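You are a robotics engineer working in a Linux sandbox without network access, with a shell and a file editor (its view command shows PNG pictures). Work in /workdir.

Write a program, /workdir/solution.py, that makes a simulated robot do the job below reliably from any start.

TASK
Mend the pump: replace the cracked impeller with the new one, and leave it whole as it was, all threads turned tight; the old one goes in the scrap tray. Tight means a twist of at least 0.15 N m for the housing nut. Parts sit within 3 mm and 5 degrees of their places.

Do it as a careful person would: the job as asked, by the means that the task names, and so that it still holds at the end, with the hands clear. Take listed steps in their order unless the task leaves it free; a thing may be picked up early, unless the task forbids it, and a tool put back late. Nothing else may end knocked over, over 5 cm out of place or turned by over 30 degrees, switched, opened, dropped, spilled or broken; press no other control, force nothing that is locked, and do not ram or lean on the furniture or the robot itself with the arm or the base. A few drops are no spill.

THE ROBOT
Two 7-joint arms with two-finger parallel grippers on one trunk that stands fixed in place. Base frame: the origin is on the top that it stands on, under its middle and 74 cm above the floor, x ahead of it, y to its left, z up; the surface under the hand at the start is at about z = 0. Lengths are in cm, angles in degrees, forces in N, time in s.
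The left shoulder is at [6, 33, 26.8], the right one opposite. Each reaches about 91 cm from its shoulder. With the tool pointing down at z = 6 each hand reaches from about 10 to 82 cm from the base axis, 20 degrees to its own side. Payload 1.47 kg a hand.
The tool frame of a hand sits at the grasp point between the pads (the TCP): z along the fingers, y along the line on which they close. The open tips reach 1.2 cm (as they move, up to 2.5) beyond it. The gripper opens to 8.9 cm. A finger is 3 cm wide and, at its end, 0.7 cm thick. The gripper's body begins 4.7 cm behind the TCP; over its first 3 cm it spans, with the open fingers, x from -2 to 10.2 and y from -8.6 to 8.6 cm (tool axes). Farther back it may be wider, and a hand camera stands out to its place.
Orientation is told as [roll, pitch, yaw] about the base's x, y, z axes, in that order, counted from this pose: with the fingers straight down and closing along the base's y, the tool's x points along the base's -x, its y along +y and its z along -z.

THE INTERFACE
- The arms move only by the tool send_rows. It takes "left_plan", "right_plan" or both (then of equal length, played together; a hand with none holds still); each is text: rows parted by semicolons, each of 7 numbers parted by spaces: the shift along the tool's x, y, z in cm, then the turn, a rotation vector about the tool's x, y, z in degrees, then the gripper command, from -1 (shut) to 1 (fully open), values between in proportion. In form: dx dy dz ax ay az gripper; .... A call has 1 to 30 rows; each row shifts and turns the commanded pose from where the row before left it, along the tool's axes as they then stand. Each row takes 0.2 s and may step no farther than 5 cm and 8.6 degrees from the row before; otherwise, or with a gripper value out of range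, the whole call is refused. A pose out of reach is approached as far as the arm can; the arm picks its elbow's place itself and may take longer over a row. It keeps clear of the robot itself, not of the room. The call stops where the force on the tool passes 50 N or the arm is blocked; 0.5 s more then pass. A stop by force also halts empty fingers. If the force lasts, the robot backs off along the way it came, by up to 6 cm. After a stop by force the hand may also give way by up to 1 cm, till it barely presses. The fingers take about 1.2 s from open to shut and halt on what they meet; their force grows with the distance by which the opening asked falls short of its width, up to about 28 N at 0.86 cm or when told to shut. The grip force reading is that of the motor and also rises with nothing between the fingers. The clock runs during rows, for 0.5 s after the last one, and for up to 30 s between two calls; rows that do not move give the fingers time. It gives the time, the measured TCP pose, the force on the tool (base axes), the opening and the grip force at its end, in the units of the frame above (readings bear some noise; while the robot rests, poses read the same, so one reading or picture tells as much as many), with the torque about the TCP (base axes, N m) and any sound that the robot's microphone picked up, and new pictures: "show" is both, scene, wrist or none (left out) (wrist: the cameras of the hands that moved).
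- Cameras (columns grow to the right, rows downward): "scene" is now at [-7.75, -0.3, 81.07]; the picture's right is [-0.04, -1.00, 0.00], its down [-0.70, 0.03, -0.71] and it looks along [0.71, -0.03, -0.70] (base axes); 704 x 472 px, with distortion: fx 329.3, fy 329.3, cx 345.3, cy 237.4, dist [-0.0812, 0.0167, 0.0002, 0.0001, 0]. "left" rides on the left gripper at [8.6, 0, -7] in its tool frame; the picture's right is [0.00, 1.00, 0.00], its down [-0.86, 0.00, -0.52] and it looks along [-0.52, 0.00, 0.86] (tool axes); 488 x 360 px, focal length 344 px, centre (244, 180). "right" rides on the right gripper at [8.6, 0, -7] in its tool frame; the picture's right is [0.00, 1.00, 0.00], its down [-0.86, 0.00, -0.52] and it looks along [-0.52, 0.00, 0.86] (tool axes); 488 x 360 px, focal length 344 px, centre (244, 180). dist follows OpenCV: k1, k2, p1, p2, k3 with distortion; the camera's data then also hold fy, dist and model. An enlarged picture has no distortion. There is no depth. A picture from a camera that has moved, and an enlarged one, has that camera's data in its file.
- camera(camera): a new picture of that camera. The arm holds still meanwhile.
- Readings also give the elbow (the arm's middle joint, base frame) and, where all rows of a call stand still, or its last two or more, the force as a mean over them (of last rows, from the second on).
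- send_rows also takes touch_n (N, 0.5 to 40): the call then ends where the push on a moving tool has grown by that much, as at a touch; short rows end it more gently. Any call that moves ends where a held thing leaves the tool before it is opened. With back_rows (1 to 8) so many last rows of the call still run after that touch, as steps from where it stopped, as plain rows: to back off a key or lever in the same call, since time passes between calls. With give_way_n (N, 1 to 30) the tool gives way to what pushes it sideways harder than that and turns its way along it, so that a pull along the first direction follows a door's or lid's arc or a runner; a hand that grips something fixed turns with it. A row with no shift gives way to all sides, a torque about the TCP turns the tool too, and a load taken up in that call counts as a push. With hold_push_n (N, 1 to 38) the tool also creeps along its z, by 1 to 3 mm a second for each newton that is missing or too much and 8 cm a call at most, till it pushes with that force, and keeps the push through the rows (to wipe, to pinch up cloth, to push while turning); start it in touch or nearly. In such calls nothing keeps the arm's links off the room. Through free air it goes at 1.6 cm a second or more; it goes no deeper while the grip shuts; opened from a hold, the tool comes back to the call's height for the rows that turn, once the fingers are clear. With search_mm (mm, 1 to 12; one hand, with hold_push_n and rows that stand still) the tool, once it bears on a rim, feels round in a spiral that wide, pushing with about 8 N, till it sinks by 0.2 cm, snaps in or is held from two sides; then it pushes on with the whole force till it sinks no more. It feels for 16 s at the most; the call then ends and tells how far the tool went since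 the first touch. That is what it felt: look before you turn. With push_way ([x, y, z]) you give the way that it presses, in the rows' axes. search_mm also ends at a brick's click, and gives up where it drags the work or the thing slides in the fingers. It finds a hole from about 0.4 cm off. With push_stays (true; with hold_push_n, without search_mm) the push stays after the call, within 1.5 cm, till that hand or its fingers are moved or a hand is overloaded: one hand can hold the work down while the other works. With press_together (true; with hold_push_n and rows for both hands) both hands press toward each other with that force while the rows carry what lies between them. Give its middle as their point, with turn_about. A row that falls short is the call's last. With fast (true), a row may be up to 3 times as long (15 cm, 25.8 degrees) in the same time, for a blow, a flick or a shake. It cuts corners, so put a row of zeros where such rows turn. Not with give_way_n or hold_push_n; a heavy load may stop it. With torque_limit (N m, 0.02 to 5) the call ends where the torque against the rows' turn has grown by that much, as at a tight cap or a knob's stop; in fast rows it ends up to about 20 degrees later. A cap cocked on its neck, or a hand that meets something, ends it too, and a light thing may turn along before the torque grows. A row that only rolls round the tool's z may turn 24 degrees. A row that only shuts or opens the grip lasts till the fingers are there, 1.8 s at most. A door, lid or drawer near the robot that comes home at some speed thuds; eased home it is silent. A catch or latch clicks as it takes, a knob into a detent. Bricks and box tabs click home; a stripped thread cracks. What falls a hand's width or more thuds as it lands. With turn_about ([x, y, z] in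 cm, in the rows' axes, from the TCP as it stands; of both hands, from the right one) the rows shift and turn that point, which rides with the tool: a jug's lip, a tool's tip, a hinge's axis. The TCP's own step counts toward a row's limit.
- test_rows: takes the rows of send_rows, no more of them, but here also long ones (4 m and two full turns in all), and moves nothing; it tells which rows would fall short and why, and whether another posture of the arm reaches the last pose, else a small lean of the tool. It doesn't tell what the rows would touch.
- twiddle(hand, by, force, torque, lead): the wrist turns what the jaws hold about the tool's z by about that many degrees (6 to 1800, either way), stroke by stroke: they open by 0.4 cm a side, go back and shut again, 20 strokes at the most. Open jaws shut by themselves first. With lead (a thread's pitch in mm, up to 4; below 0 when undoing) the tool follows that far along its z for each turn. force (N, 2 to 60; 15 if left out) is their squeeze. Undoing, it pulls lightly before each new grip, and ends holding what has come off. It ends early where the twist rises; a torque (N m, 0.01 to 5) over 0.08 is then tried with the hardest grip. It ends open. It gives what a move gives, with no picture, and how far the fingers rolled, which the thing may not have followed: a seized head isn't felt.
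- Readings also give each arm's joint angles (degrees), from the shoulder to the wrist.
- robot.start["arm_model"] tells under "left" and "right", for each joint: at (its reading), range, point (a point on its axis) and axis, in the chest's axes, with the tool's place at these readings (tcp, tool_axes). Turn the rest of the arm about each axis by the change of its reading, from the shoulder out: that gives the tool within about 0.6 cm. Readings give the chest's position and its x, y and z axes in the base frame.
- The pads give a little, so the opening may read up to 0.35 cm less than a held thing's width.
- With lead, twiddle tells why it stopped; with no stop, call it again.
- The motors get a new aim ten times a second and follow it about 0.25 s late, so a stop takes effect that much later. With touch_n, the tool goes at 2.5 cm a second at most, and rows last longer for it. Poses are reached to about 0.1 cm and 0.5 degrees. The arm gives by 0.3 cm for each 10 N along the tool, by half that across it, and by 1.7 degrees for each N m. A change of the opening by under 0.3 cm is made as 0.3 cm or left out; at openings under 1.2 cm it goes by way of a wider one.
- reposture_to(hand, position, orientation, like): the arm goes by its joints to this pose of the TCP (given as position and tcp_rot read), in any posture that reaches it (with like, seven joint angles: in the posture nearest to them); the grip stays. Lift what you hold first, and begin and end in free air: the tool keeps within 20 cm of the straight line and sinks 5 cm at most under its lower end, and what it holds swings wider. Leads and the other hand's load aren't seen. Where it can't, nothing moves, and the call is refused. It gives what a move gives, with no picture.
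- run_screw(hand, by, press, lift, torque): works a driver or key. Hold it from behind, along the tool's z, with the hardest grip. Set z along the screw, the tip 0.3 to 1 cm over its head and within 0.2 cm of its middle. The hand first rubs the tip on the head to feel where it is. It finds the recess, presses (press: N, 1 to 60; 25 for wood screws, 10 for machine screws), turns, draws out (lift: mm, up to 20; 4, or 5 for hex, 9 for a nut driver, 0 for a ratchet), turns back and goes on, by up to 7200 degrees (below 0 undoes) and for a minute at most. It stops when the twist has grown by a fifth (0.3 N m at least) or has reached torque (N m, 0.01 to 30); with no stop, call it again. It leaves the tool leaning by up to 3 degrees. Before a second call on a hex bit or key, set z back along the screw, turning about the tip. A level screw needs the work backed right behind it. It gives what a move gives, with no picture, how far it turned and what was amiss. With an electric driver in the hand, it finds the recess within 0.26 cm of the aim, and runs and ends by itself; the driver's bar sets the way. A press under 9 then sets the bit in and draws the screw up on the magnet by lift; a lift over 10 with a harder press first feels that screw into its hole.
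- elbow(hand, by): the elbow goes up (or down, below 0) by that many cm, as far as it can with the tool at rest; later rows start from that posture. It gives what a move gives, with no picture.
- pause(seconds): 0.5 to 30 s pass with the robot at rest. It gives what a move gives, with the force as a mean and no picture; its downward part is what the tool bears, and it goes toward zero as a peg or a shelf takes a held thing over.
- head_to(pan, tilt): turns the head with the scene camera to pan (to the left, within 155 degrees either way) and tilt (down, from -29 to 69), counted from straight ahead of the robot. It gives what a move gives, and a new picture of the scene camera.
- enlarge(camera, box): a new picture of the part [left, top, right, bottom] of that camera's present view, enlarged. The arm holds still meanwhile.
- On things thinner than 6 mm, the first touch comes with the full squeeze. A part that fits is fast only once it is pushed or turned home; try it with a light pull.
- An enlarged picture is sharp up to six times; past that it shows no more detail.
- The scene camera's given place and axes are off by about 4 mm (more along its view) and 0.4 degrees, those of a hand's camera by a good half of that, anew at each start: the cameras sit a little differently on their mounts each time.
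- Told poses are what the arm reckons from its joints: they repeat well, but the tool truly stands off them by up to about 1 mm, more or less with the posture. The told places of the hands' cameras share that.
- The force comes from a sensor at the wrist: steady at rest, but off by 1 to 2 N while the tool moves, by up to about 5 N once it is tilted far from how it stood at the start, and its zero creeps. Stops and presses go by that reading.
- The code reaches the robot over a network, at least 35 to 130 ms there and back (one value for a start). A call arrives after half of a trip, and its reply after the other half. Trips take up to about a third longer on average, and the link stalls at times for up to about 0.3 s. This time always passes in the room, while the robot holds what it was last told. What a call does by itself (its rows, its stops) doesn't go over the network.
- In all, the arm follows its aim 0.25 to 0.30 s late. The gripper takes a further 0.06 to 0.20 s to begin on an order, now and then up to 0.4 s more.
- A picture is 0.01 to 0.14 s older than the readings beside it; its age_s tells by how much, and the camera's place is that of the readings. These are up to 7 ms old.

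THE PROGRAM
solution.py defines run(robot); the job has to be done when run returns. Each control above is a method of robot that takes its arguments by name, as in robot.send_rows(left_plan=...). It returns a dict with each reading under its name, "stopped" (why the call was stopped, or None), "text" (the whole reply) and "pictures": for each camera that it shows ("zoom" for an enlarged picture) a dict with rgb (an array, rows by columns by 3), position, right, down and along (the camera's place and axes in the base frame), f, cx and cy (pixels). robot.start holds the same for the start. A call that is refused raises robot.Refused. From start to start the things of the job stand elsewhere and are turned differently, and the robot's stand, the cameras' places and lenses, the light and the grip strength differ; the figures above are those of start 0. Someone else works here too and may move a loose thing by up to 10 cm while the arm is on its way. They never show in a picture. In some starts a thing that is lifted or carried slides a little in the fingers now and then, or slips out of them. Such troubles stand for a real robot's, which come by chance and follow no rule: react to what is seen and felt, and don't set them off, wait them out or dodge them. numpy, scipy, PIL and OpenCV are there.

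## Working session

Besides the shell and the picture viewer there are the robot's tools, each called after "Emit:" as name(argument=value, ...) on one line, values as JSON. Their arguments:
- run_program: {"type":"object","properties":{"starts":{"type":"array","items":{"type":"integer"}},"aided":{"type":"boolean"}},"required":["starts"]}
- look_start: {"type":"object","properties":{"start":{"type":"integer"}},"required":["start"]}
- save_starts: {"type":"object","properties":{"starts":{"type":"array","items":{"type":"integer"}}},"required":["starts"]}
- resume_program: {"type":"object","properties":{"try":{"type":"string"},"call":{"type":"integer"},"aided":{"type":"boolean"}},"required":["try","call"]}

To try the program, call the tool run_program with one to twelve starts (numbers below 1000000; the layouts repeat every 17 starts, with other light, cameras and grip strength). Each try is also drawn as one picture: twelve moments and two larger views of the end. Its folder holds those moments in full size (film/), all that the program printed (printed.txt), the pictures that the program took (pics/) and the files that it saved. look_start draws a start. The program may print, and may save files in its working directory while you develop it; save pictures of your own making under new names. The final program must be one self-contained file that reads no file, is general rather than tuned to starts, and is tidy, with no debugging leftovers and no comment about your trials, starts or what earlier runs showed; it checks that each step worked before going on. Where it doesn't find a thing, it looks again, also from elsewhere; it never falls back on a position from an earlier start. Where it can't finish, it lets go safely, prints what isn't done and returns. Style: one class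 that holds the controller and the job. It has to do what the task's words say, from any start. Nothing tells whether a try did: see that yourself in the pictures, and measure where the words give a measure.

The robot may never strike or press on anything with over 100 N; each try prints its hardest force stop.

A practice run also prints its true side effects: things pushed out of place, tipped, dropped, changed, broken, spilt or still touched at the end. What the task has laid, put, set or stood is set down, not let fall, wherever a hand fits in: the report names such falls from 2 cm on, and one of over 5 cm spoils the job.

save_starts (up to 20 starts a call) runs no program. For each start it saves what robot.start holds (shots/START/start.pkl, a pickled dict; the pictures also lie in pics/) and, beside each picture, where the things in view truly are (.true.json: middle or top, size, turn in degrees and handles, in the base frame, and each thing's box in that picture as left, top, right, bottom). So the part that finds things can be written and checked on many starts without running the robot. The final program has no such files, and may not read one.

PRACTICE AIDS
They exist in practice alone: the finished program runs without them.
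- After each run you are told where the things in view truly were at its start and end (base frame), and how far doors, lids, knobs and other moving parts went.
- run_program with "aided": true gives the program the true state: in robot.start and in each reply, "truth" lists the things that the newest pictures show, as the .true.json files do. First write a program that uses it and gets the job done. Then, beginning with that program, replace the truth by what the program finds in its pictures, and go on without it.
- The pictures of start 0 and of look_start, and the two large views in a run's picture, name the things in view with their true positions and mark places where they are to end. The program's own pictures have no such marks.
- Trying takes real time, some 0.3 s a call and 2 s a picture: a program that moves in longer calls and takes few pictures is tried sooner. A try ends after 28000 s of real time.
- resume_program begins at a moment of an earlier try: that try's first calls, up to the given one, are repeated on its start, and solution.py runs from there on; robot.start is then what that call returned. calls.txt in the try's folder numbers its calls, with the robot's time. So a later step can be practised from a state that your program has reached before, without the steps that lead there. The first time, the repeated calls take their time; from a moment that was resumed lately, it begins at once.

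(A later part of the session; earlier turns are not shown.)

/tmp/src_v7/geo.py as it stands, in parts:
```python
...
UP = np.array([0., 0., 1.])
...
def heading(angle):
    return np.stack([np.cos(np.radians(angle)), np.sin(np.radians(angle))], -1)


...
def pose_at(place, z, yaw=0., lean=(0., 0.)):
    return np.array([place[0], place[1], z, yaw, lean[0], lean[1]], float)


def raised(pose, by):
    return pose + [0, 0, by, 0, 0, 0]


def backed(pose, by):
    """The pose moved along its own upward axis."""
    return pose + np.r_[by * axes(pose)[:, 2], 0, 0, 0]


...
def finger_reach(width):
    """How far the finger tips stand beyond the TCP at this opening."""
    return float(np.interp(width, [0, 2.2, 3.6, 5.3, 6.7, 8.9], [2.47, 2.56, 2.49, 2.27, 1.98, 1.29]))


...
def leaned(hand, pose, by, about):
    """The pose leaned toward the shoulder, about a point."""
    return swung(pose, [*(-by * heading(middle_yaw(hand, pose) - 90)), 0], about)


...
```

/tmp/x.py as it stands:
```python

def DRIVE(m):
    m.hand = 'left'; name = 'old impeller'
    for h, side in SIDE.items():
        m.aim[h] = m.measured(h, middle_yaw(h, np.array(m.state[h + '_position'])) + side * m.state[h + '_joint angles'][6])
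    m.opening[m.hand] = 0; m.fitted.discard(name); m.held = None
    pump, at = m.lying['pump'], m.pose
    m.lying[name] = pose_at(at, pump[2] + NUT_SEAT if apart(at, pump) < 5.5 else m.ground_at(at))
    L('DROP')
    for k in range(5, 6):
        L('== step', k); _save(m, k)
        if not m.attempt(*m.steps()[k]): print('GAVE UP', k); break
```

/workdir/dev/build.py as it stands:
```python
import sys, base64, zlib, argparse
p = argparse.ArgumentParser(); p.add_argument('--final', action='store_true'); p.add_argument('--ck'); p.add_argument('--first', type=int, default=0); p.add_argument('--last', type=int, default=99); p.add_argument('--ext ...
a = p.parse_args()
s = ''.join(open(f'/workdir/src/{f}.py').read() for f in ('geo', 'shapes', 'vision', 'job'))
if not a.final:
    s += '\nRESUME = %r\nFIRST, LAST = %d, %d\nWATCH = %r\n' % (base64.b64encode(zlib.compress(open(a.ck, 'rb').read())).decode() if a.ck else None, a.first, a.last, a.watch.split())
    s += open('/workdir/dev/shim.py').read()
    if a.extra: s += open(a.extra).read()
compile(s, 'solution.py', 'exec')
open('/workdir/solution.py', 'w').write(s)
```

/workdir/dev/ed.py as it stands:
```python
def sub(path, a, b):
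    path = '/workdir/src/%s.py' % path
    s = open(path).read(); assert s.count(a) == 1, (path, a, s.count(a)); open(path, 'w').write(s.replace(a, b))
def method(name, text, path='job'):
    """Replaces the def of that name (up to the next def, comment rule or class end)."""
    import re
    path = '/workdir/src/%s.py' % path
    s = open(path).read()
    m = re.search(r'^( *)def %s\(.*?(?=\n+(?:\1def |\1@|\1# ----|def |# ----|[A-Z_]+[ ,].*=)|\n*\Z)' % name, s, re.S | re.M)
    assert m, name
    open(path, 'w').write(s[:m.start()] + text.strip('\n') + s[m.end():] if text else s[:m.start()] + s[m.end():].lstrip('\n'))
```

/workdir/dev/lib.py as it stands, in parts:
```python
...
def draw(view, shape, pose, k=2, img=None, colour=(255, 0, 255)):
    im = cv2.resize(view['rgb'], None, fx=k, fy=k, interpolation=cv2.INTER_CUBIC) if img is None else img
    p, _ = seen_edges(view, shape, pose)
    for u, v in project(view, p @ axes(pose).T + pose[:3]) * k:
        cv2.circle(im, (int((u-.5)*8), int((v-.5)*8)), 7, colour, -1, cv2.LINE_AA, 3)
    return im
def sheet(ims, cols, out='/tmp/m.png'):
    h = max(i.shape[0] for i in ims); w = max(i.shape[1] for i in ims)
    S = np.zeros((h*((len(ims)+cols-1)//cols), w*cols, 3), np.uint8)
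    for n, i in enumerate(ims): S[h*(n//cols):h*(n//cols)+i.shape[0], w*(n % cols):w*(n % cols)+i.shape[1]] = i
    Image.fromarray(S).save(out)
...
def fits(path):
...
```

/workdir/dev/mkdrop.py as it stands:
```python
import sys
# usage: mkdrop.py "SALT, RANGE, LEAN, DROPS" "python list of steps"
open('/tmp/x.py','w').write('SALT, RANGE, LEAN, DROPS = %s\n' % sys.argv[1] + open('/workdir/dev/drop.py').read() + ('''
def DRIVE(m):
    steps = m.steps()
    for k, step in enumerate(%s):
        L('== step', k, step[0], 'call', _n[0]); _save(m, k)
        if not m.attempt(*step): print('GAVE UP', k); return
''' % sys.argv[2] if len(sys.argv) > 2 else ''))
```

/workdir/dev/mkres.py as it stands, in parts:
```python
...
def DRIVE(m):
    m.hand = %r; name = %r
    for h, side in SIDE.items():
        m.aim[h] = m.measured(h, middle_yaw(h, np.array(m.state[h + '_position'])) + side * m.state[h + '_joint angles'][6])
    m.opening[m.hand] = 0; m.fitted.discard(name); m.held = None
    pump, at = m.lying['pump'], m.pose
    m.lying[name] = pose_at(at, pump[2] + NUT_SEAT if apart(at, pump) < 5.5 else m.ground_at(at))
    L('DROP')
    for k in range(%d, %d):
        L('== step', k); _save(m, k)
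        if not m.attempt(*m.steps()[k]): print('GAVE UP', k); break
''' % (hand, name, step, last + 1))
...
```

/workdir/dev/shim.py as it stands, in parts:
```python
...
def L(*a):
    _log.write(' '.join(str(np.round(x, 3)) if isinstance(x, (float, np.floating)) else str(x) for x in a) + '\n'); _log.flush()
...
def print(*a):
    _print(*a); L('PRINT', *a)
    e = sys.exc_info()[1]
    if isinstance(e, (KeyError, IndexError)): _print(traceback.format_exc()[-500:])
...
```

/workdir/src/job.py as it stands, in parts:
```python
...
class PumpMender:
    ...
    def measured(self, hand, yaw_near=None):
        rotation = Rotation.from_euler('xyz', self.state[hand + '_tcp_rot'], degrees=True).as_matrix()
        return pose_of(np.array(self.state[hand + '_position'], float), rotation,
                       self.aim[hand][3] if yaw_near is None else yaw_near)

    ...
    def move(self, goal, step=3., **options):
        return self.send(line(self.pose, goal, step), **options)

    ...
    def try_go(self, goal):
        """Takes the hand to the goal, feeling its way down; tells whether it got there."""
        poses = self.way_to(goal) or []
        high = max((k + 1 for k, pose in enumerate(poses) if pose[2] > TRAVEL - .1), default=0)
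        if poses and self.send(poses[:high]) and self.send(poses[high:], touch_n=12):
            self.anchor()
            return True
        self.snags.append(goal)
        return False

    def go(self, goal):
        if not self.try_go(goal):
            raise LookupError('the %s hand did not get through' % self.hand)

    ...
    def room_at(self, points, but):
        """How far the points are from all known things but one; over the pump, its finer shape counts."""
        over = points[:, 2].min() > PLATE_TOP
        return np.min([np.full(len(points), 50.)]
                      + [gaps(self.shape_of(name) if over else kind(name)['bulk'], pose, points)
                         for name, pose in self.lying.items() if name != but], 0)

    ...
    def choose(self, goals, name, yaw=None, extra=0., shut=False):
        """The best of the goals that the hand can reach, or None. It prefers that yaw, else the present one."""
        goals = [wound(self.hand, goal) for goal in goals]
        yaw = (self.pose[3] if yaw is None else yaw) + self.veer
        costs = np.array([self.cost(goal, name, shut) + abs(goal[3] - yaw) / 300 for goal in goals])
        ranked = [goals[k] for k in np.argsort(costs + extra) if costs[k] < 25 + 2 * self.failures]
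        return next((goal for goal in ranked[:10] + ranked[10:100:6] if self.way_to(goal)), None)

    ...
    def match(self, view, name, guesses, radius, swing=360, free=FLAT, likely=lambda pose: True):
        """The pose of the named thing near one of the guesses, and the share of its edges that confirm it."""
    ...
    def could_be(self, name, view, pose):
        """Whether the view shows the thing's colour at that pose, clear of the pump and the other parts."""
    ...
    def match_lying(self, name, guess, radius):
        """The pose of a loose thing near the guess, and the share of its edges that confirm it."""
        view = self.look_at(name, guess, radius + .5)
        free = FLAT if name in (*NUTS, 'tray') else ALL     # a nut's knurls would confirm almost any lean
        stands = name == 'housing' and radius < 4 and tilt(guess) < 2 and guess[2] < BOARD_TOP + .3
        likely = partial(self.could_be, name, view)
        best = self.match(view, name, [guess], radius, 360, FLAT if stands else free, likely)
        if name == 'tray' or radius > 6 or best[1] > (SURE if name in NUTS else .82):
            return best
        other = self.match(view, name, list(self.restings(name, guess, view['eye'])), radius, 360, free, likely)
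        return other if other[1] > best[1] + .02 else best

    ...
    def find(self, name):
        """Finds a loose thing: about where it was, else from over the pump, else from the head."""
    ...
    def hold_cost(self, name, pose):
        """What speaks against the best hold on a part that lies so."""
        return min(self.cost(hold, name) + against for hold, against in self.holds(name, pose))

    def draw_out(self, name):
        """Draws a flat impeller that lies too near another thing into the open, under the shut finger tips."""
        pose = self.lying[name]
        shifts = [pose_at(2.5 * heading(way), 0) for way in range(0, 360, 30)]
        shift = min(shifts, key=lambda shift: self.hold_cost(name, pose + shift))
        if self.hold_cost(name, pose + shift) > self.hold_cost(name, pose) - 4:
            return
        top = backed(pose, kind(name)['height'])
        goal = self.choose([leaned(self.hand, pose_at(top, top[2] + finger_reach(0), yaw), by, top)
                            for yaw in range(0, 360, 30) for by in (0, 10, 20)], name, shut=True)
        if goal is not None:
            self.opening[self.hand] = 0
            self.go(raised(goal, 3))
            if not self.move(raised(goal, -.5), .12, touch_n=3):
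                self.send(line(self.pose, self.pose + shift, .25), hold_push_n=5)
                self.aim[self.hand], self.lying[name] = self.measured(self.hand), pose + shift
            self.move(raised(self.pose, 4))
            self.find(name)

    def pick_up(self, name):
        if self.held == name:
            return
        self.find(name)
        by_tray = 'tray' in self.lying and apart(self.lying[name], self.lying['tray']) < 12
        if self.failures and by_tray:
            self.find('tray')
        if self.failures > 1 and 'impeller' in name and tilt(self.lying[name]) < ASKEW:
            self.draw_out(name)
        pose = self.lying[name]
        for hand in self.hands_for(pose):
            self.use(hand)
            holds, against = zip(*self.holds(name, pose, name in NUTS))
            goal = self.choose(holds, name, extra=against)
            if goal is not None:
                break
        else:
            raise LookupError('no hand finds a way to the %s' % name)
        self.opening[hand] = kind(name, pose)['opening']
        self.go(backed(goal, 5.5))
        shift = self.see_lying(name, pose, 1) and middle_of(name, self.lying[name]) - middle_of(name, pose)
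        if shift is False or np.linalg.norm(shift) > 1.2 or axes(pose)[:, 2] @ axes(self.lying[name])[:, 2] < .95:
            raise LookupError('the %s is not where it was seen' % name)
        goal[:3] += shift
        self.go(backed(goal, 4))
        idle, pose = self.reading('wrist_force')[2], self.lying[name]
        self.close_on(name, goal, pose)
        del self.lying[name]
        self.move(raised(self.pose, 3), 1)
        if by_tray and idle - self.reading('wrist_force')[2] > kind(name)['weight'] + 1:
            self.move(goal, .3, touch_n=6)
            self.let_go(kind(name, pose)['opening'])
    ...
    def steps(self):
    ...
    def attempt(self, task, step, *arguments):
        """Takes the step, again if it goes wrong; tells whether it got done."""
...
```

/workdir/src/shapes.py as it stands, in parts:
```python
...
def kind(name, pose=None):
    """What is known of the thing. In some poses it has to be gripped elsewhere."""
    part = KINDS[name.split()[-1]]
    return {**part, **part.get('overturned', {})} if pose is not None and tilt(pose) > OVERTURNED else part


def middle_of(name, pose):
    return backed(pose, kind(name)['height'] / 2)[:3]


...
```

```bash
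cd /workdir && python3 - <<'E'
exec(open('dev/ed.py').read())
method('draw_out', '''
    def draw_out(self, name):
        """Draws a flat impeller that lies too near another thing into the open, under the shut finger tips."""
        pose, top = self.lying[name], backed(self.lying[name], kind(name)['height'])
        ways = np.c_[heading(np.arange(0, 360, 15)), np.zeros(24)]
        around = middle_of(name, pose) + np.vstack([radius * ways for radius in (1, 2, 3, 3.5, 4)])
        shift = min([0 * UP, *2.8 * ways], key=lambda shift: (self.room_at(around + shift, name) < .4).sum())
        if not shift.any() or self.hold_cost(name, pose) < 5:
            return
        goal = self.choose([leaned(self.hand, pose_at(top, top[2] + finger_reach(0), yaw), by, top)
                            for yaw in range(0, 360, 30) for by in (0, 10, 20)], name, shut=True)
        if goal is not None:
            self.opening[self.hand] = 0
            self.go(raised(goal, 3))
            if not self.move(raised(goal, -.5), .12, touch_n=3):
                self.move(self.pose + pose_at(shift, 0), .25, hold_push_n=5)
                self.aim[self.hand], self.lying[name] = self.measured(self.hand), pose + pose_at(shift, 0)
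            self.move(raised(self.pose, 4))
            self.find(name)
''')
sub('job', "if self.failures > 1 and 'impeller' in name and tilt", "if self.failures and 'impeller' in name and tilt")
E
python3 dev/mkres.py 038_start150 "old impeller"; sed -i 's/if not m.attempt(\*m.steps()\[k\])/if not m.attempt(*m.steps()[k])/' /tmp/x.py
```

```text
resume at call 293
```

Emit:
resume_program(try="038_start150", call=293, aided=true)

```text
start 150: the program ran to its end; ended at 582 s after 95 calls; force stops 0; side effects: none; picture: runs/045_start150/film.png
truly, at the start (base frame, cm): impeller middle [9.4, 0.4, 1.1], turned 82.0 degrees; pump housing middle [27.2, -10.0, 9.9], turned -90.0 degrees; housing nut middle [30.6, -10.0, 11.5], turned -90.0 degrees; housing nut middle [23.7, -6.0, 11.5], turned -90.0 degrees; housing nut middle [23.7, -14.0, 11.5], turned -90.0 degrees; scrap tray top [29.9, 8.5, 1.3], turned 57.0 degrees; scrap tray middle [29.9, 8.5, 2.3], turned 57.0 degrees; water pump leaflet middle [55.5, 20.2, 13.3], turned -88.0 degrees; water pump body middle [26.0, -10.0, 6.4], turned -90.0 degrees; water pump kit board middle [28.0, -10.0, 0.5], turned -90.0 degrees; striped t-shirt middle [56.9, -23.0, 3.9], its own corners (two of the hem, then the upper outer ends) [[64.9, -23.4, 0.6], [57.3, -25.3, 0.5], [55.2, -13.2, 0.5], [62.9, -30.3, 0.7]], the middle of its top edge [47.8, -17.7, 0.5], 17% lying open; white washing basket middle [57.7, -22.0, 4.5], turned -90.0 degrees
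truly, at the end (base frame, cm): impeller middle [9.4, 0.4, 1.1], turned 82.0 degrees; pump housing middle [35.2, -27.0, 3.3], turned -90.0 degrees; housing nut middle [38.1, -11.0, 1.9], turned -77.0 degrees; housing nut middle [26.0, -25.1, 1.9], turned -68.0 degrees; housing nut middle [38.0, -19.0, 1.9], turned 85.0 degrees; cracked impeller middle [29.9, 8.4, 2.4], turned 30.0 degrees; scrap tray top [29.8, 8.3, 1.3], turned 56.0 degrees; scrap tray middle [29.8, 8.3, 2.3], turned 56.0 degrees; water pump body middle [26.0, -9.9, 6.4], turned -90.0 degrees; water pump kit board middle [28.0, -10.0, 0.5], turned -90.0 degrees; water pump leaflet middle [55.5, 20.2, 13.3], turned -88.0 degrees; striped t-shirt middle [56.9, -23.0, 3.9], its own corners (two of the hem, then the upper outer ends) [[64.9, -23.4, 0.6], [57.3, -25.3, 0.5], [55.2, -13.2, 0.5], [62.9, -30.3, 0.7]], the middle of its top edge [47.8, -17.7, 0.5], 17% lying open; white washing basket middle [57.7, -22.0, 4.5], turned -90.0 degrees
To put the old impeller in the scrap tray: the old impeller was missed by the fingers.
end 581.4
```

```bash
cd /workdir && python3 - <<'E'
s=open('dev/mkres.py').read()
s=s.replace("""        if not m.attempt(*m.steps()[k]): print('GAVE UP', k); break""","""        task, step, *args = m.steps()[k]
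        def later(*a):
            if not first: first.append(1); raise LookupError('resumed')
            step(*a)
        if not m.attempt(task, later, *args): print('GAVE UP', k); break""").replace("    L('DROP')\n","    L('DROP'); first = []\n")
open('dev/mkres.py','w').write(s)
E
python3 dev/mkres.py 041_start133 "second nut"
```

```text
resume at call 190
```

Emit:
resume_program(try="041_start133", call=190, aided=true)

```text
start 133: the program ran to its end; ended at 445 s after 93 calls; force stops 0; side effects: none; picture: runs/046_start133/film.png
truly, at the start (base frame, cm): impeller middle [9.4, 0.4, 1.1], turned 82.0 degrees; pump housing middle [27.2, -10.0, 9.9], turned -90.0 degrees; housing nut middle [30.6, -10.0, 11.5], turned -90.0 degrees; housing nut middle [23.7, -6.0, 11.5], turned -90.0 degrees; housing nut middle [23.7, -14.0, 11.5], turned -90.0 degrees; scrap tray top [29.9, 8.5, 1.3], turned 57.0 degrees; scrap tray middle [29.9, 8.5, 2.3], turned 57.0 degrees; striped t-shirt middle [56.9, -23.0, 3.9], its own corners (two of the hem, then the upper outer ends) [[64.9, -23.4, 0.6], [57.3, -25.3, 0.5], [55.2, -13.2, 0.5], [62.9, -30.3, 0.7]], the middle of its top edge [47.8, -17.7, 0.5], 17% lying open; water pump body middle [26.0, -10.0, 6.4], turned -90.0 degrees; white washing basket middle [57.7, -22.0, 4.5], turned -90.0 degrees; water pump kit board middle [28.0, -10.0, 0.5], turned -90.0 degrees; water pump leaflet middle [55.5, 20.2, 13.3], turned -88.0 degrees
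truly, at the end (base frame, cm): impeller middle [9.4, 0.4, 1.1], turned 82.0 degrees; pump housing middle [27.1, -10.0, 9.9], turned -90.0 degrees; housing nut middle [38.1, -15.1, 1.9], turned -71.0 degrees; housing nut middle [39.1, -23.0, 2.0], turned -1.0 degrees; housing nut middle [23.7, -14.0, 11.5], turned -90.0 degrees; scrap tray top [29.9, 8.5, 1.3], turned 57.0 degrees; water pump kit board middle [28.0, -10.0, 0.5], turned -90.0 degrees; water pump body middle [26.0, -10.0, 6.4], turned -90.0 degrees; striped t-shirt middle [56.9, -23.0, 3.9], its own corners (two of the hem, then the upper outer ends) [[64.9, -23.4, 0.6], [57.3, -25.3, 0.5], [55.2, -13.2, 0.5], [62.9, -30.3, 0.7]], the middle of its top edge [47.8, -17.7, 0.5], 17% lying open; white washing basket middle [57.7, -22.0, 4.5], turned -90.0 degrees; scrap tray middle [29.9, 8.5, 2.3], turned 57.0 degrees
To take off the second nut: resumed.
To take off the second nut: the left hand did not get through.
To take off the second nut: the second nut was missed by the fingers.
end 445.0
```

```bash
cd /workdir && python3 dev/mkres.py 041_start130 "third nut"
```

```text
resume at call 274
```

Emit:
resume_program(try="041_start130", call=274, aided=true)

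```text
start 130: the program ran to its end; ended at 505 s after 52 calls; force stops 0; side effects: none; picture: runs/047_start130/film.png
truly, at the start (base frame, cm): impeller middle [69.4, 13.9, 1.6], turned 109.0 degrees; pump housing middle [60.0, -2.2, 9.9], turned -180.0 degrees; housing nut middle [60.0, -5.6, 11.5], turned -180.0 degrees; housing nut middle [64.0, 1.3, 11.5], turned -180.0 degrees; housing nut middle [56.0, 1.3, 11.5], turned -180.0 degrees; scrap tray top [81.5, -9.0, 1.3], turned 180.0 degrees; striped t-shirt middle [47.0, -31.8, 3.9], its own corners (two of the hem, then the upper outer ends) [[46.5, -39.9, 0.6], [44.7, -32.3, 0.5], [56.8, -30.2, 0.5], [39.7, -37.9, 0.7]], the middle of its top edge [52.3, -22.8, 0.5], 17% lying open; water pump body middle [60.0, -1.0, 6.4], turned 180.0 degrees; white washing basket middle [48.0, -32.7, 4.5], turned 180.0 degrees; water pump kit board middle [60.0, -3.0, 0.5], turned 180.0 degrees
truly, at the end (base frame, cm): impeller middle [69.4, 14.0, 1.6], turned 110.0 degrees; pump housing middle [60.0, -2.1, 9.9], turned -180.0 degrees; housing nut middle [46.2, -1.1, 1.9], turned -4.0 degrees; housing nut middle [46.2, -9.0, 1.9], turned -45.0 degrees; water pump body middle [60.0, -1.0, 6.4], turned 180.0 degrees; water pump kit board middle [60.0, -3.0, 0.5], turned -180.0 degrees; striped t-shirt middle [47.0, -31.8, 3.9], its own corners (two of the hem, then the upper outer ends) [[46.5, -39.9, 0.6], [44.7, -32.3, 0.5], [56.8, -30.2, 0.5], [39.7, -37.9, 0.7]], the middle of its top edge [52.3, -22.8, 0.5], 17% lying open; white washing basket middle [48.0, -32.7, 4.5], turned 180.0 degrees; scrap tray middle [81.5, -9.0, 2.3], turned -180.0 degrees; water pump leaflet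 middle [88.0, -31.6, 13.3], turned -178.0 degrees
To take off the third nut: resumed.
To take off the third nut: the right hand did not get through.
To take off the third nut: the right hand did not get through.
end 504.6
```

```bash
cd /workdir && grep -B4 "did not get through" runs/047_start130/log.txt runs/046_start133/log.txt | grep -v "   test" | cut -d/ -f2- | cut -c1-260; for s in 128 129 135; do echo == $s; grep -v "^   test" runs/041_start$s/log.txt | sed -n '/== step 3/,$p' | awk '/DROP/{f=1} f' | grep "match\|goal\|PRINT\|TRUTH" | cut -c1-150 | head -22; done
```

```text
047_start130/log.txt-> choose third nut
047_start130/log.txt-    goal [  62.95   -5.7     6.02 -231.5     0.      0.  ] cost 25.448
047_start130/log.txt-   9 send 434.9 r [62.98, -5.65, 20.0] [0.0, 0.2, 128.5] F [0.5, 0.3, -0.2] Tz 0.01 w 4.17 j7 58.3   
047_start130/log.txt-   10 send 439.0 r [63.03, -5.68, 12.97] [0.0, 0.2, 128.4] F [0.2, 0.5, 2.4] Tz 0.0 w 4.17 j7 56.6  {'touch_n': 12} ['stopped in row 3 (right hand): TOUCH']
047_start130/log.txt:PRINT To take off the third nut: the right hand did not get through.
--
047_start130/log.txt-   20 send 451.6 r [59.75, -7.2, 11.66] [-30.1, 6.2, 128.1] F [-1.6, -0.3, 8.1] Tz 0.03 w 4.31 j7 30.7  {'touch_n': 12} 
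047_start130/log.txt-    TRUTH housing nut [46.2, -1.1, 1.8] t0 y-4.0; housing nut [60.1, -13.1, 1.8] t180 y-12.0; housing nut [62.6, -5.1, 4.0] t0 y-77.0; water pump body [60.0, -1.0, 6.3] t0 y-180.0; water pump kit board [60.0, -3.0, 0.4] t0 y-180.0
047_start130/log.txt-    match 4 third nut r 1 [62.44 -4.87  2.92 89.18  0.    0.  ] q 0.96 moved [0.03 0.12 0.  ] 0.0s n 1
047_start130/log.txt-   23 send 453.2 r [60.53, -6.67, 11.68] [-31.3, 6.2, 127.5] F [-0.8, -0.8, 2.9] Tz -0.02 w 4.31 j7 29.6  {'touch_n': 12} ['stopped in row 2 (right hand): TOUCH']
047_start130/log.txt:PRINT To take off the third nut: the right hand did not get through.
--
046_start133/log.txt-    goal [ 34.53   1.54   3.86 245.73  61.96  -1.59] cost 17.54
046_start133/log.txt-   35 send 348.2 l [33.46, -0.03, 22.2] [-45.0, -0.4, 177.9] F [0.0, 0.3, -0.4] Tz 0.04 w 4.15 j7 71.6   
046_start133/log.txt-   36 send 351.2 l [34.33, -3.62, 23.01] [-35.9, 54.5, -133.5] F [0.0, 0.0, 0.0] Tz 0.04 w 4.15 j7 131.2   
046_start133/log.txt-   37 send 357.8 l [34.44, -3.62, 9.41] [-35.9, 53.9, -133.6] F [0.5, 0.6, 0.6] Tz 0.05 w 4.15 j7 139.1  {'touch_n': 12} ['stopped in row 4 (left hand): TOUCH']
046_start133/log.txt:PRINT To take off the second nut: the left hand did not get through.
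== 128
    TRUTH housing nut [41.4, -13.1, 2.0] t90 y-99.0
PRINT To take off the third nut: the third nut slipped out of the fingers.
    goal [ 39.53 -12.28  15.9   90.     0.     0.  ] cost 0.0
    match 18 third nut r 3 [ 41.19 -13.66   0.9  142.46   0.     0.  ] q 0.71 moved [ 1.66 -1.38  0.  ] 0.0s n 1
    match 19 third nut r 3 [ 40.45 -12.9    2.   169.54  16.34  88.5 ] q 0.97 moved [ 0.92 -0.61  1.08] 1.1s n 68
    goal [ 42.61 -13.3    3.82 169.54   5.45  29.5 ] cost 11.883
    TRUTH striped t-shirt [61.7, -18.0, 3.7] tNone yNone
    match 20 third nut r 1 [ 40.14 -11.77   2.   170.91  14.22  88.87] q 0.07 moved [-0.31  1.14  0.  ] 0.0s n 1
    match 21 third nut r 1 [ 41.26 -12.74   2.   245.91 -82.16  36.74] q 0.10 moved [0.11 0.29 1.08] 0.9s n 34
PRINT To take off the third nut: the third nut is not where it was seen.
    goal [ 40.45 -12.9   17.   210.     0.     0.  ] cost 0.0
    TRUTH striped t-shirt [61.7, -18.0, 3.8] tNone yNone
    match 22 third nut r 3 [ 40.44 -12.86   2.   169.6   16.24  88.52] q 0.87 moved [-0.01  0.04  0.  ] 0.0s n 1
    match 23 third nut r 3 [ 40.46 -13.05   2.   174.48   8.66  89.58] q 0.85 moved [-0.88  0.05  1.08] 0.9s n 34
    goal [ 42.6  -13.25   3.82 169.6    5.41  29.51] cost 11.767
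    match 24 third nut r 1 [ 40.19 -11.47   2.   168.79  17.49  88.28] q 0.05 moved [-0.26  1.39  0.  ] 0.0s n 1
    match 25 third nut r 1 [ 40.9  -12.55   2.   220.47 -58.41  68.47] q 0.07 moved [-0.25  0.44  1.08] 0.9s n 34
PRINT To take off the third nut: the third nut is not where it was seen.
    goal [ 40.44 -12.86  17.    60.     0.     0.  ] cost 0.0
    match 26 third nut r 3 [ 40.45 -12.88   2.   168.01  18.7   88.04] q 0.84 moved [ 0.01 -0.02  0.  ] 0.0s n 1
    match 27 third nut r 3 [ 40.43 -12.88   2.   169.63  16.21  88.53] q 0.89 moved [-0.97  0.1   1.08] 1.0s n 34
    goal [ 42.59 -13.28   3.82 169.63   5.4   29.51] cost 11.783
== 129
    TRUTH housing nut [20.2, -17.2, 2.0] t90 y94.0
PRINT To take off the third nut: the third nut slipped out of the fingers.
    goal [ 28.84 -18.91  13.7   89.92   0.     0.  ] cost 0.024
    match 23 pump r 2 [ 31.17 -14.95   0.9   -0.03   0.     0.  ] q 0.96 moved [ 0.03 -0.02  0.  ] 0.2s n 1
    match 24 third nut r 0.6 [ 28.34 -19.54  12.07  -0.95   1.64   3.11] q 0.49 moved [-0.53 -0.61  1.47] 0.2s n 4
    goal [ 29.09 -16.77  25.6   90.     0.     0.  ] cost 0.0
    match 25 third nut r 3 [ 31.15 -15.07  10.6  258.88   0.     0.  ] q 0.82 moved [2.06 1.69 0.  ] 0.1s n 1
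    match 26 third nut r 3 [ 31.14 -15.08  10.62  90.97   0.     0.  ] q 0.81 moved [ 2.02 -2.28  9.7 ] 3.3s n 170
    goal [ 29.09 -16.77  25.6  -30.     0.     0.  ] cost 0.0
    match 27 third nut r 3 [ 29.09 -16.77  10.6  256.51   0.     0.  ] q 0.00 moved [0. 0. 0.] 0.0s n 1
    match 28 third nut r 3 [ 32.11 -21.98   3.61 317.5  -43.23 -47.19] q 0.58 moved [-0.38 -3.2   2.69] 3.4s n 170
    match 29 third nut r 2.6 [ 20.18 -17.19   0.9    0.02   0.     0.  ] q 0.62 moved [ 0.36 -0.1   0.  ] 0.0s n 1
    match 30 third nut r 2.6 [ 21.22 -17.09   2.   363.26   5.12 -89.85] q 0.94 moved [1.38 0.01 1.08] 2.4s n 136
    match 31 third nut r 2.6 [14.45 -2.81  0.    0.    0.    0.  ] q 0.00 moved [0. 0. 0.] 0.0s n 1
    match 32 third nut r 2.6 [14.47 -2.82  0.02 90.    0.    0.  ] q 0.00 moved [0. 0. 0.] 0.6s n 34
    match 33 third nut r 2.6 [20.4  11.19  0.9  -3.45  0.    0.  ] q 0.50 moved [ 0.15 -2.09  0.  ] 0.1s n 1
    match 34 third nut r 2.6 [ 20.52  14.32   0.71 379.94  21.83 -60.16] q 0.65 moved [ 0.26  1.06 -0.21] 1.4s n 68
    match 35 third nut r 2.6 [20.3  10.35  0.9  -1.06  0.    0.  ] q 0.47 moved [0.25 2.65 0.  ] 0.0s n 1
    match 36 third nut r 2.6 [ 21.03   6.39   1.61 370.82  12.01 -62.86] q 0.69 moved [ 0.97 -1.3   0.69] 1.5s n 68
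    match 37 third nut r 2.6 [18.66 -2.55  0.9   0.    0.    0.  ] q 0.00 moved [0. 0. 0.] 0.0s n 1
    match 38 third nut r 2.6 [ 19.55  -4.6    1.61 372.6   13.96 -62.46] q 0.58 moved [ 0.88 -2.03  0.69] 1.1s n 68
    goal [ 21.22 -17.09  16.   150.     0.     0.  ] cost 0.0
== 135
    TRUTH housing nut [15.6, -11.7, 1.9] t180 y14.0
PRINT To take off the third nut: the third nut slipped out of the fingers.
    goal [ 22.05 -15.39  25.6  180.     0.     0.  ] cost 0.0
    match 62 third nut r 3 [ 20.27 -12.77  10.6  247.44   0.     0.  ] q 0.59 moved [-1.79  2.62  0.  ] 0.0s n 1
    match 63 third nut r 3 [ 20.1  -14.03  11.7  259.75 -88.56  16.02] q 0.62 moved [ 2.    1.42 10.78] 3.3s n 170
    goal [ 22.05 -15.39  25.6    0.     0.     0.  ] cost 1.581
    match 64 third nut r 3 [ 22.05 -15.39  10.6  246.03   0.     0.  ] q 0.00 moved [0. 0. 0.] 0.0s n 1
    match 65 third nut r 3 [ 21.37 -13.99  10.3  321.19 -56.41 -70.13] q 0.31 moved [-4.69  1.4   9.38] 3.3s n 170
    match 66 third nut r 2.6 [15.11  9.81  0.9   0.9   0.    0.  ] q 0.41 moved [ 0.41 -2.49  0.  ] 0.1s n 1
    match 67 third nut r 2.6 [ 15.4   12.79   0.71 381.41  23.36 -59.58] q 0.66 moved [ 0.68  0.51 -0.21] 2.2s n 68
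    match 68 third nut r 2.6 [ 15.58 -11.78   0.9   -0.31   0.     0.  ] q 0.62 moved [ 0.32 -0.15  0.  ] 0.0s n 1
    match 69 third nut r 2.6 [ 15.58 -11.76   2.84  89.59 180.     0.  ] q 0.91 moved [ 0.31 -0.13  1.92] 2.8s n 136
    match 70 third nut r 2.6 [43.71 -5.11  0.    0.61  0.    0.  ] q 0.21 moved [-1.76  1.03  0.  ] 0.0s n 1
    match 71 third nut r 2.6 [ 42.86  -4.14   1.61 181.5   -1.67  63.98] q 0.40 moved [-2.61  2.01  1.59] 1.5s n 68
    match 72 third nut r 2.6 [21.38  0.62  0.9   0.    0.    0.  ] q 0.00 moved [0. 0. 0.] 0.0s n 1
    match 73 third nut r 2.6 [ 21.93  -0.75   2.   249.91 -84.52  30.92] q 0.59 moved [ 0.55 -1.36  1.08] 1.2s n 34
    goal [ 15.58 -11.76  16.84 150.     0.     0.  ] cost 0.0
    match 74 third nut r 2 [ 15.56 -11.75   2.84  85.48 180.     0.  ] q 0.96 moved [-0.02  0.01  0.  ] 0.1s n 1
    goal [ 15.44 -10.21   3.32  94.52 -59.81  -4.73] cost 10.264
    match 75 third nut r 1 [ 15.61 -11.64   2.84  82.24 180.     0.  ] q 0.94 moved [0.05 0.11 0.  ] 0.1s n 1
    TRUTH housing nut [15.6, -11.7, 4.7] t179 y15.0
    match 76 third nut r 0.8 [ 15.64 -11.66   5.52  86.24 174.37   7.78] q 0.95 moved [ 0.03 -0.05 -0.19] 0.1s n 3
```

```bash
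cd /workdir && grep -v "^   test" runs/041_start129/log.txt | sed -n '/match 38 /,$p' | grep "match\|goal\|PRINT\|TRUTH\|stopped" | cut -c1-150 | head -16; python3 - <<'E'
exec(open('dev/lib.py').read())
ims=[]
for r,ks in (('128',(19,23)),('129',(39,40,41,42))):
    F = fits('runs/041_start'+r)
    for k in ks: d=F[k]; ims.append(draw(d['view'], d['shape'], d['pose'], 1))
sheet(ims,3)
E
```

```text
    match 38 third nut r 2.6 [ 19.55  -4.6    1.61 372.6   13.96 -62.46] q 0.58 moved [ 0.88 -2.03  0.69] 1.1s n 68
    goal [ 21.22 -17.09  16.   150.     0.     0.  ] cost 0.0
    match 39 third nut r 2 [ 21.19 -17.13   2.   363.73   5.85 -89.81] q 0.98 moved [-0.03 -0.05  0.  ] 0.0s n 1
    goal [ 18.97 -16.75   4.33   9.14 -16.08 -31.68] cost 8.145
    match 40 third nut r 1 [ 21.19 -17.13   2.   363.73   5.85 -89.81] q 0.00 moved [0. 0. 0.] 0.0s n 1
    match 41 third nut r 1 [ 21.61 -17.71   0.71 346.71 -14.71 -62.29] q 0.88 moved [ 1.13 -0.49 -0.21] 1.4s n 68
PRINT To take off the third nut: the third nut is not where it was seen.
    goal [ 21.61 -17.71  15.71 150.     0.     0.  ] cost 0.0
    match 42 third nut r 3 [ 20.35 -20.18   0.71 348.4  -12.87 -62.69] q 0.52 moved [-1.26 -2.47  0.  ] 0.1s n 1
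    match 43 third nut r 3 [ 21.19 -17.12   2.   364.25   6.67 -89.75] q 0.98 moved [0.12 0.55 1.08] 1.2s n 68
    goal [ 18.96 -16.76   4.33   9.66 -15.79 -31.83] cost 8.258
    match 44 third nut r 1 [ 21.19 -17.12   2.   364.25   6.67 -89.75] q 0.00 moved [0. 0. 0.] 0.0s n 1
    match 45 third nut r 1 [ 21.65 -17.47   0.71 355.2   -5.36 -63.78] q 0.91 moved [ 1.17 -0.25 -0.21] 1.3s n 68
PRINT To take off the third nut: the third nut is not where it was seen.
    goal [ 21.65 -17.47  15.71 150.     0.     0.  ] cost 0.0
    match 46 third nut r 3 [ 20.54 -20.02   0.71 357.27  -3.05 -63.93] q 0.49 moved [-1.11 -2.55  0.  ] 0.0s n 1
```

View /tmp/m.png

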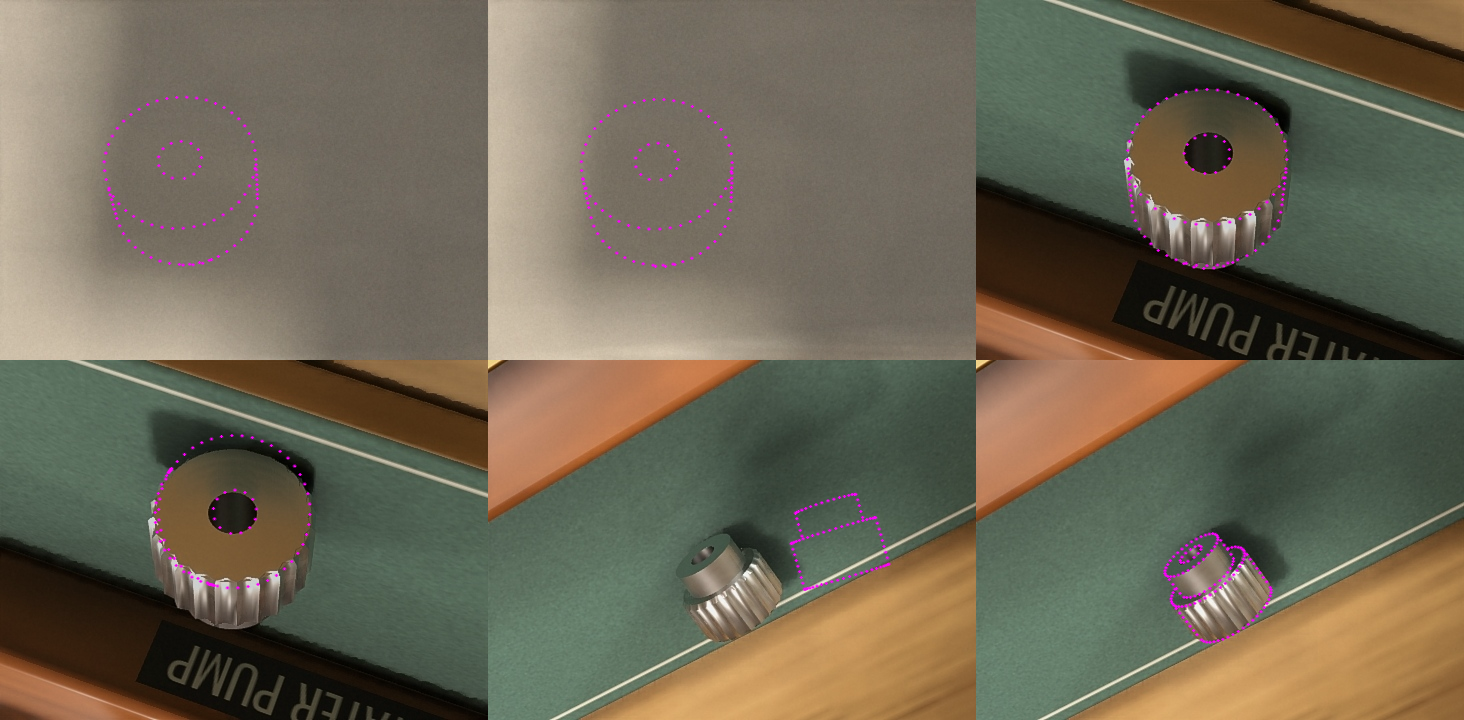

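```bash
cd /workdir && python3 - <<'E'
exec(open('dev/ed.py').read())
sub('job', '''        likely = partial(self.could_be, name, view)
        best = self.match(''', '''
        def likely(pose):
            return radius <= 1 and np.linalg.norm((pose - guess)[:3]) < .4 or self.could_be(name, view, pose)

        best = self.match(''')
sub('job', '''            raise LookupError('the %s is not where it was seen' % name)
        goal[:3] += shift''', '''            self.snags.append(goal)
            raise LookupError('the %s is not where it was seen' % name)
        goal[:3] += shift''')
E
awk 'length>120{print FILENAME": "FNR": "length}' src/*.py; cp -r src /tmp/src_v8
python3 dev/mkdrop.py "33,(1,30),(0,14),{'first nut':[1],'second nut':[1],'third nut':[1]}" "steps[:4]" && python3 dev/build.py --extra /tmp/x.py
```

```text
(no output)
```

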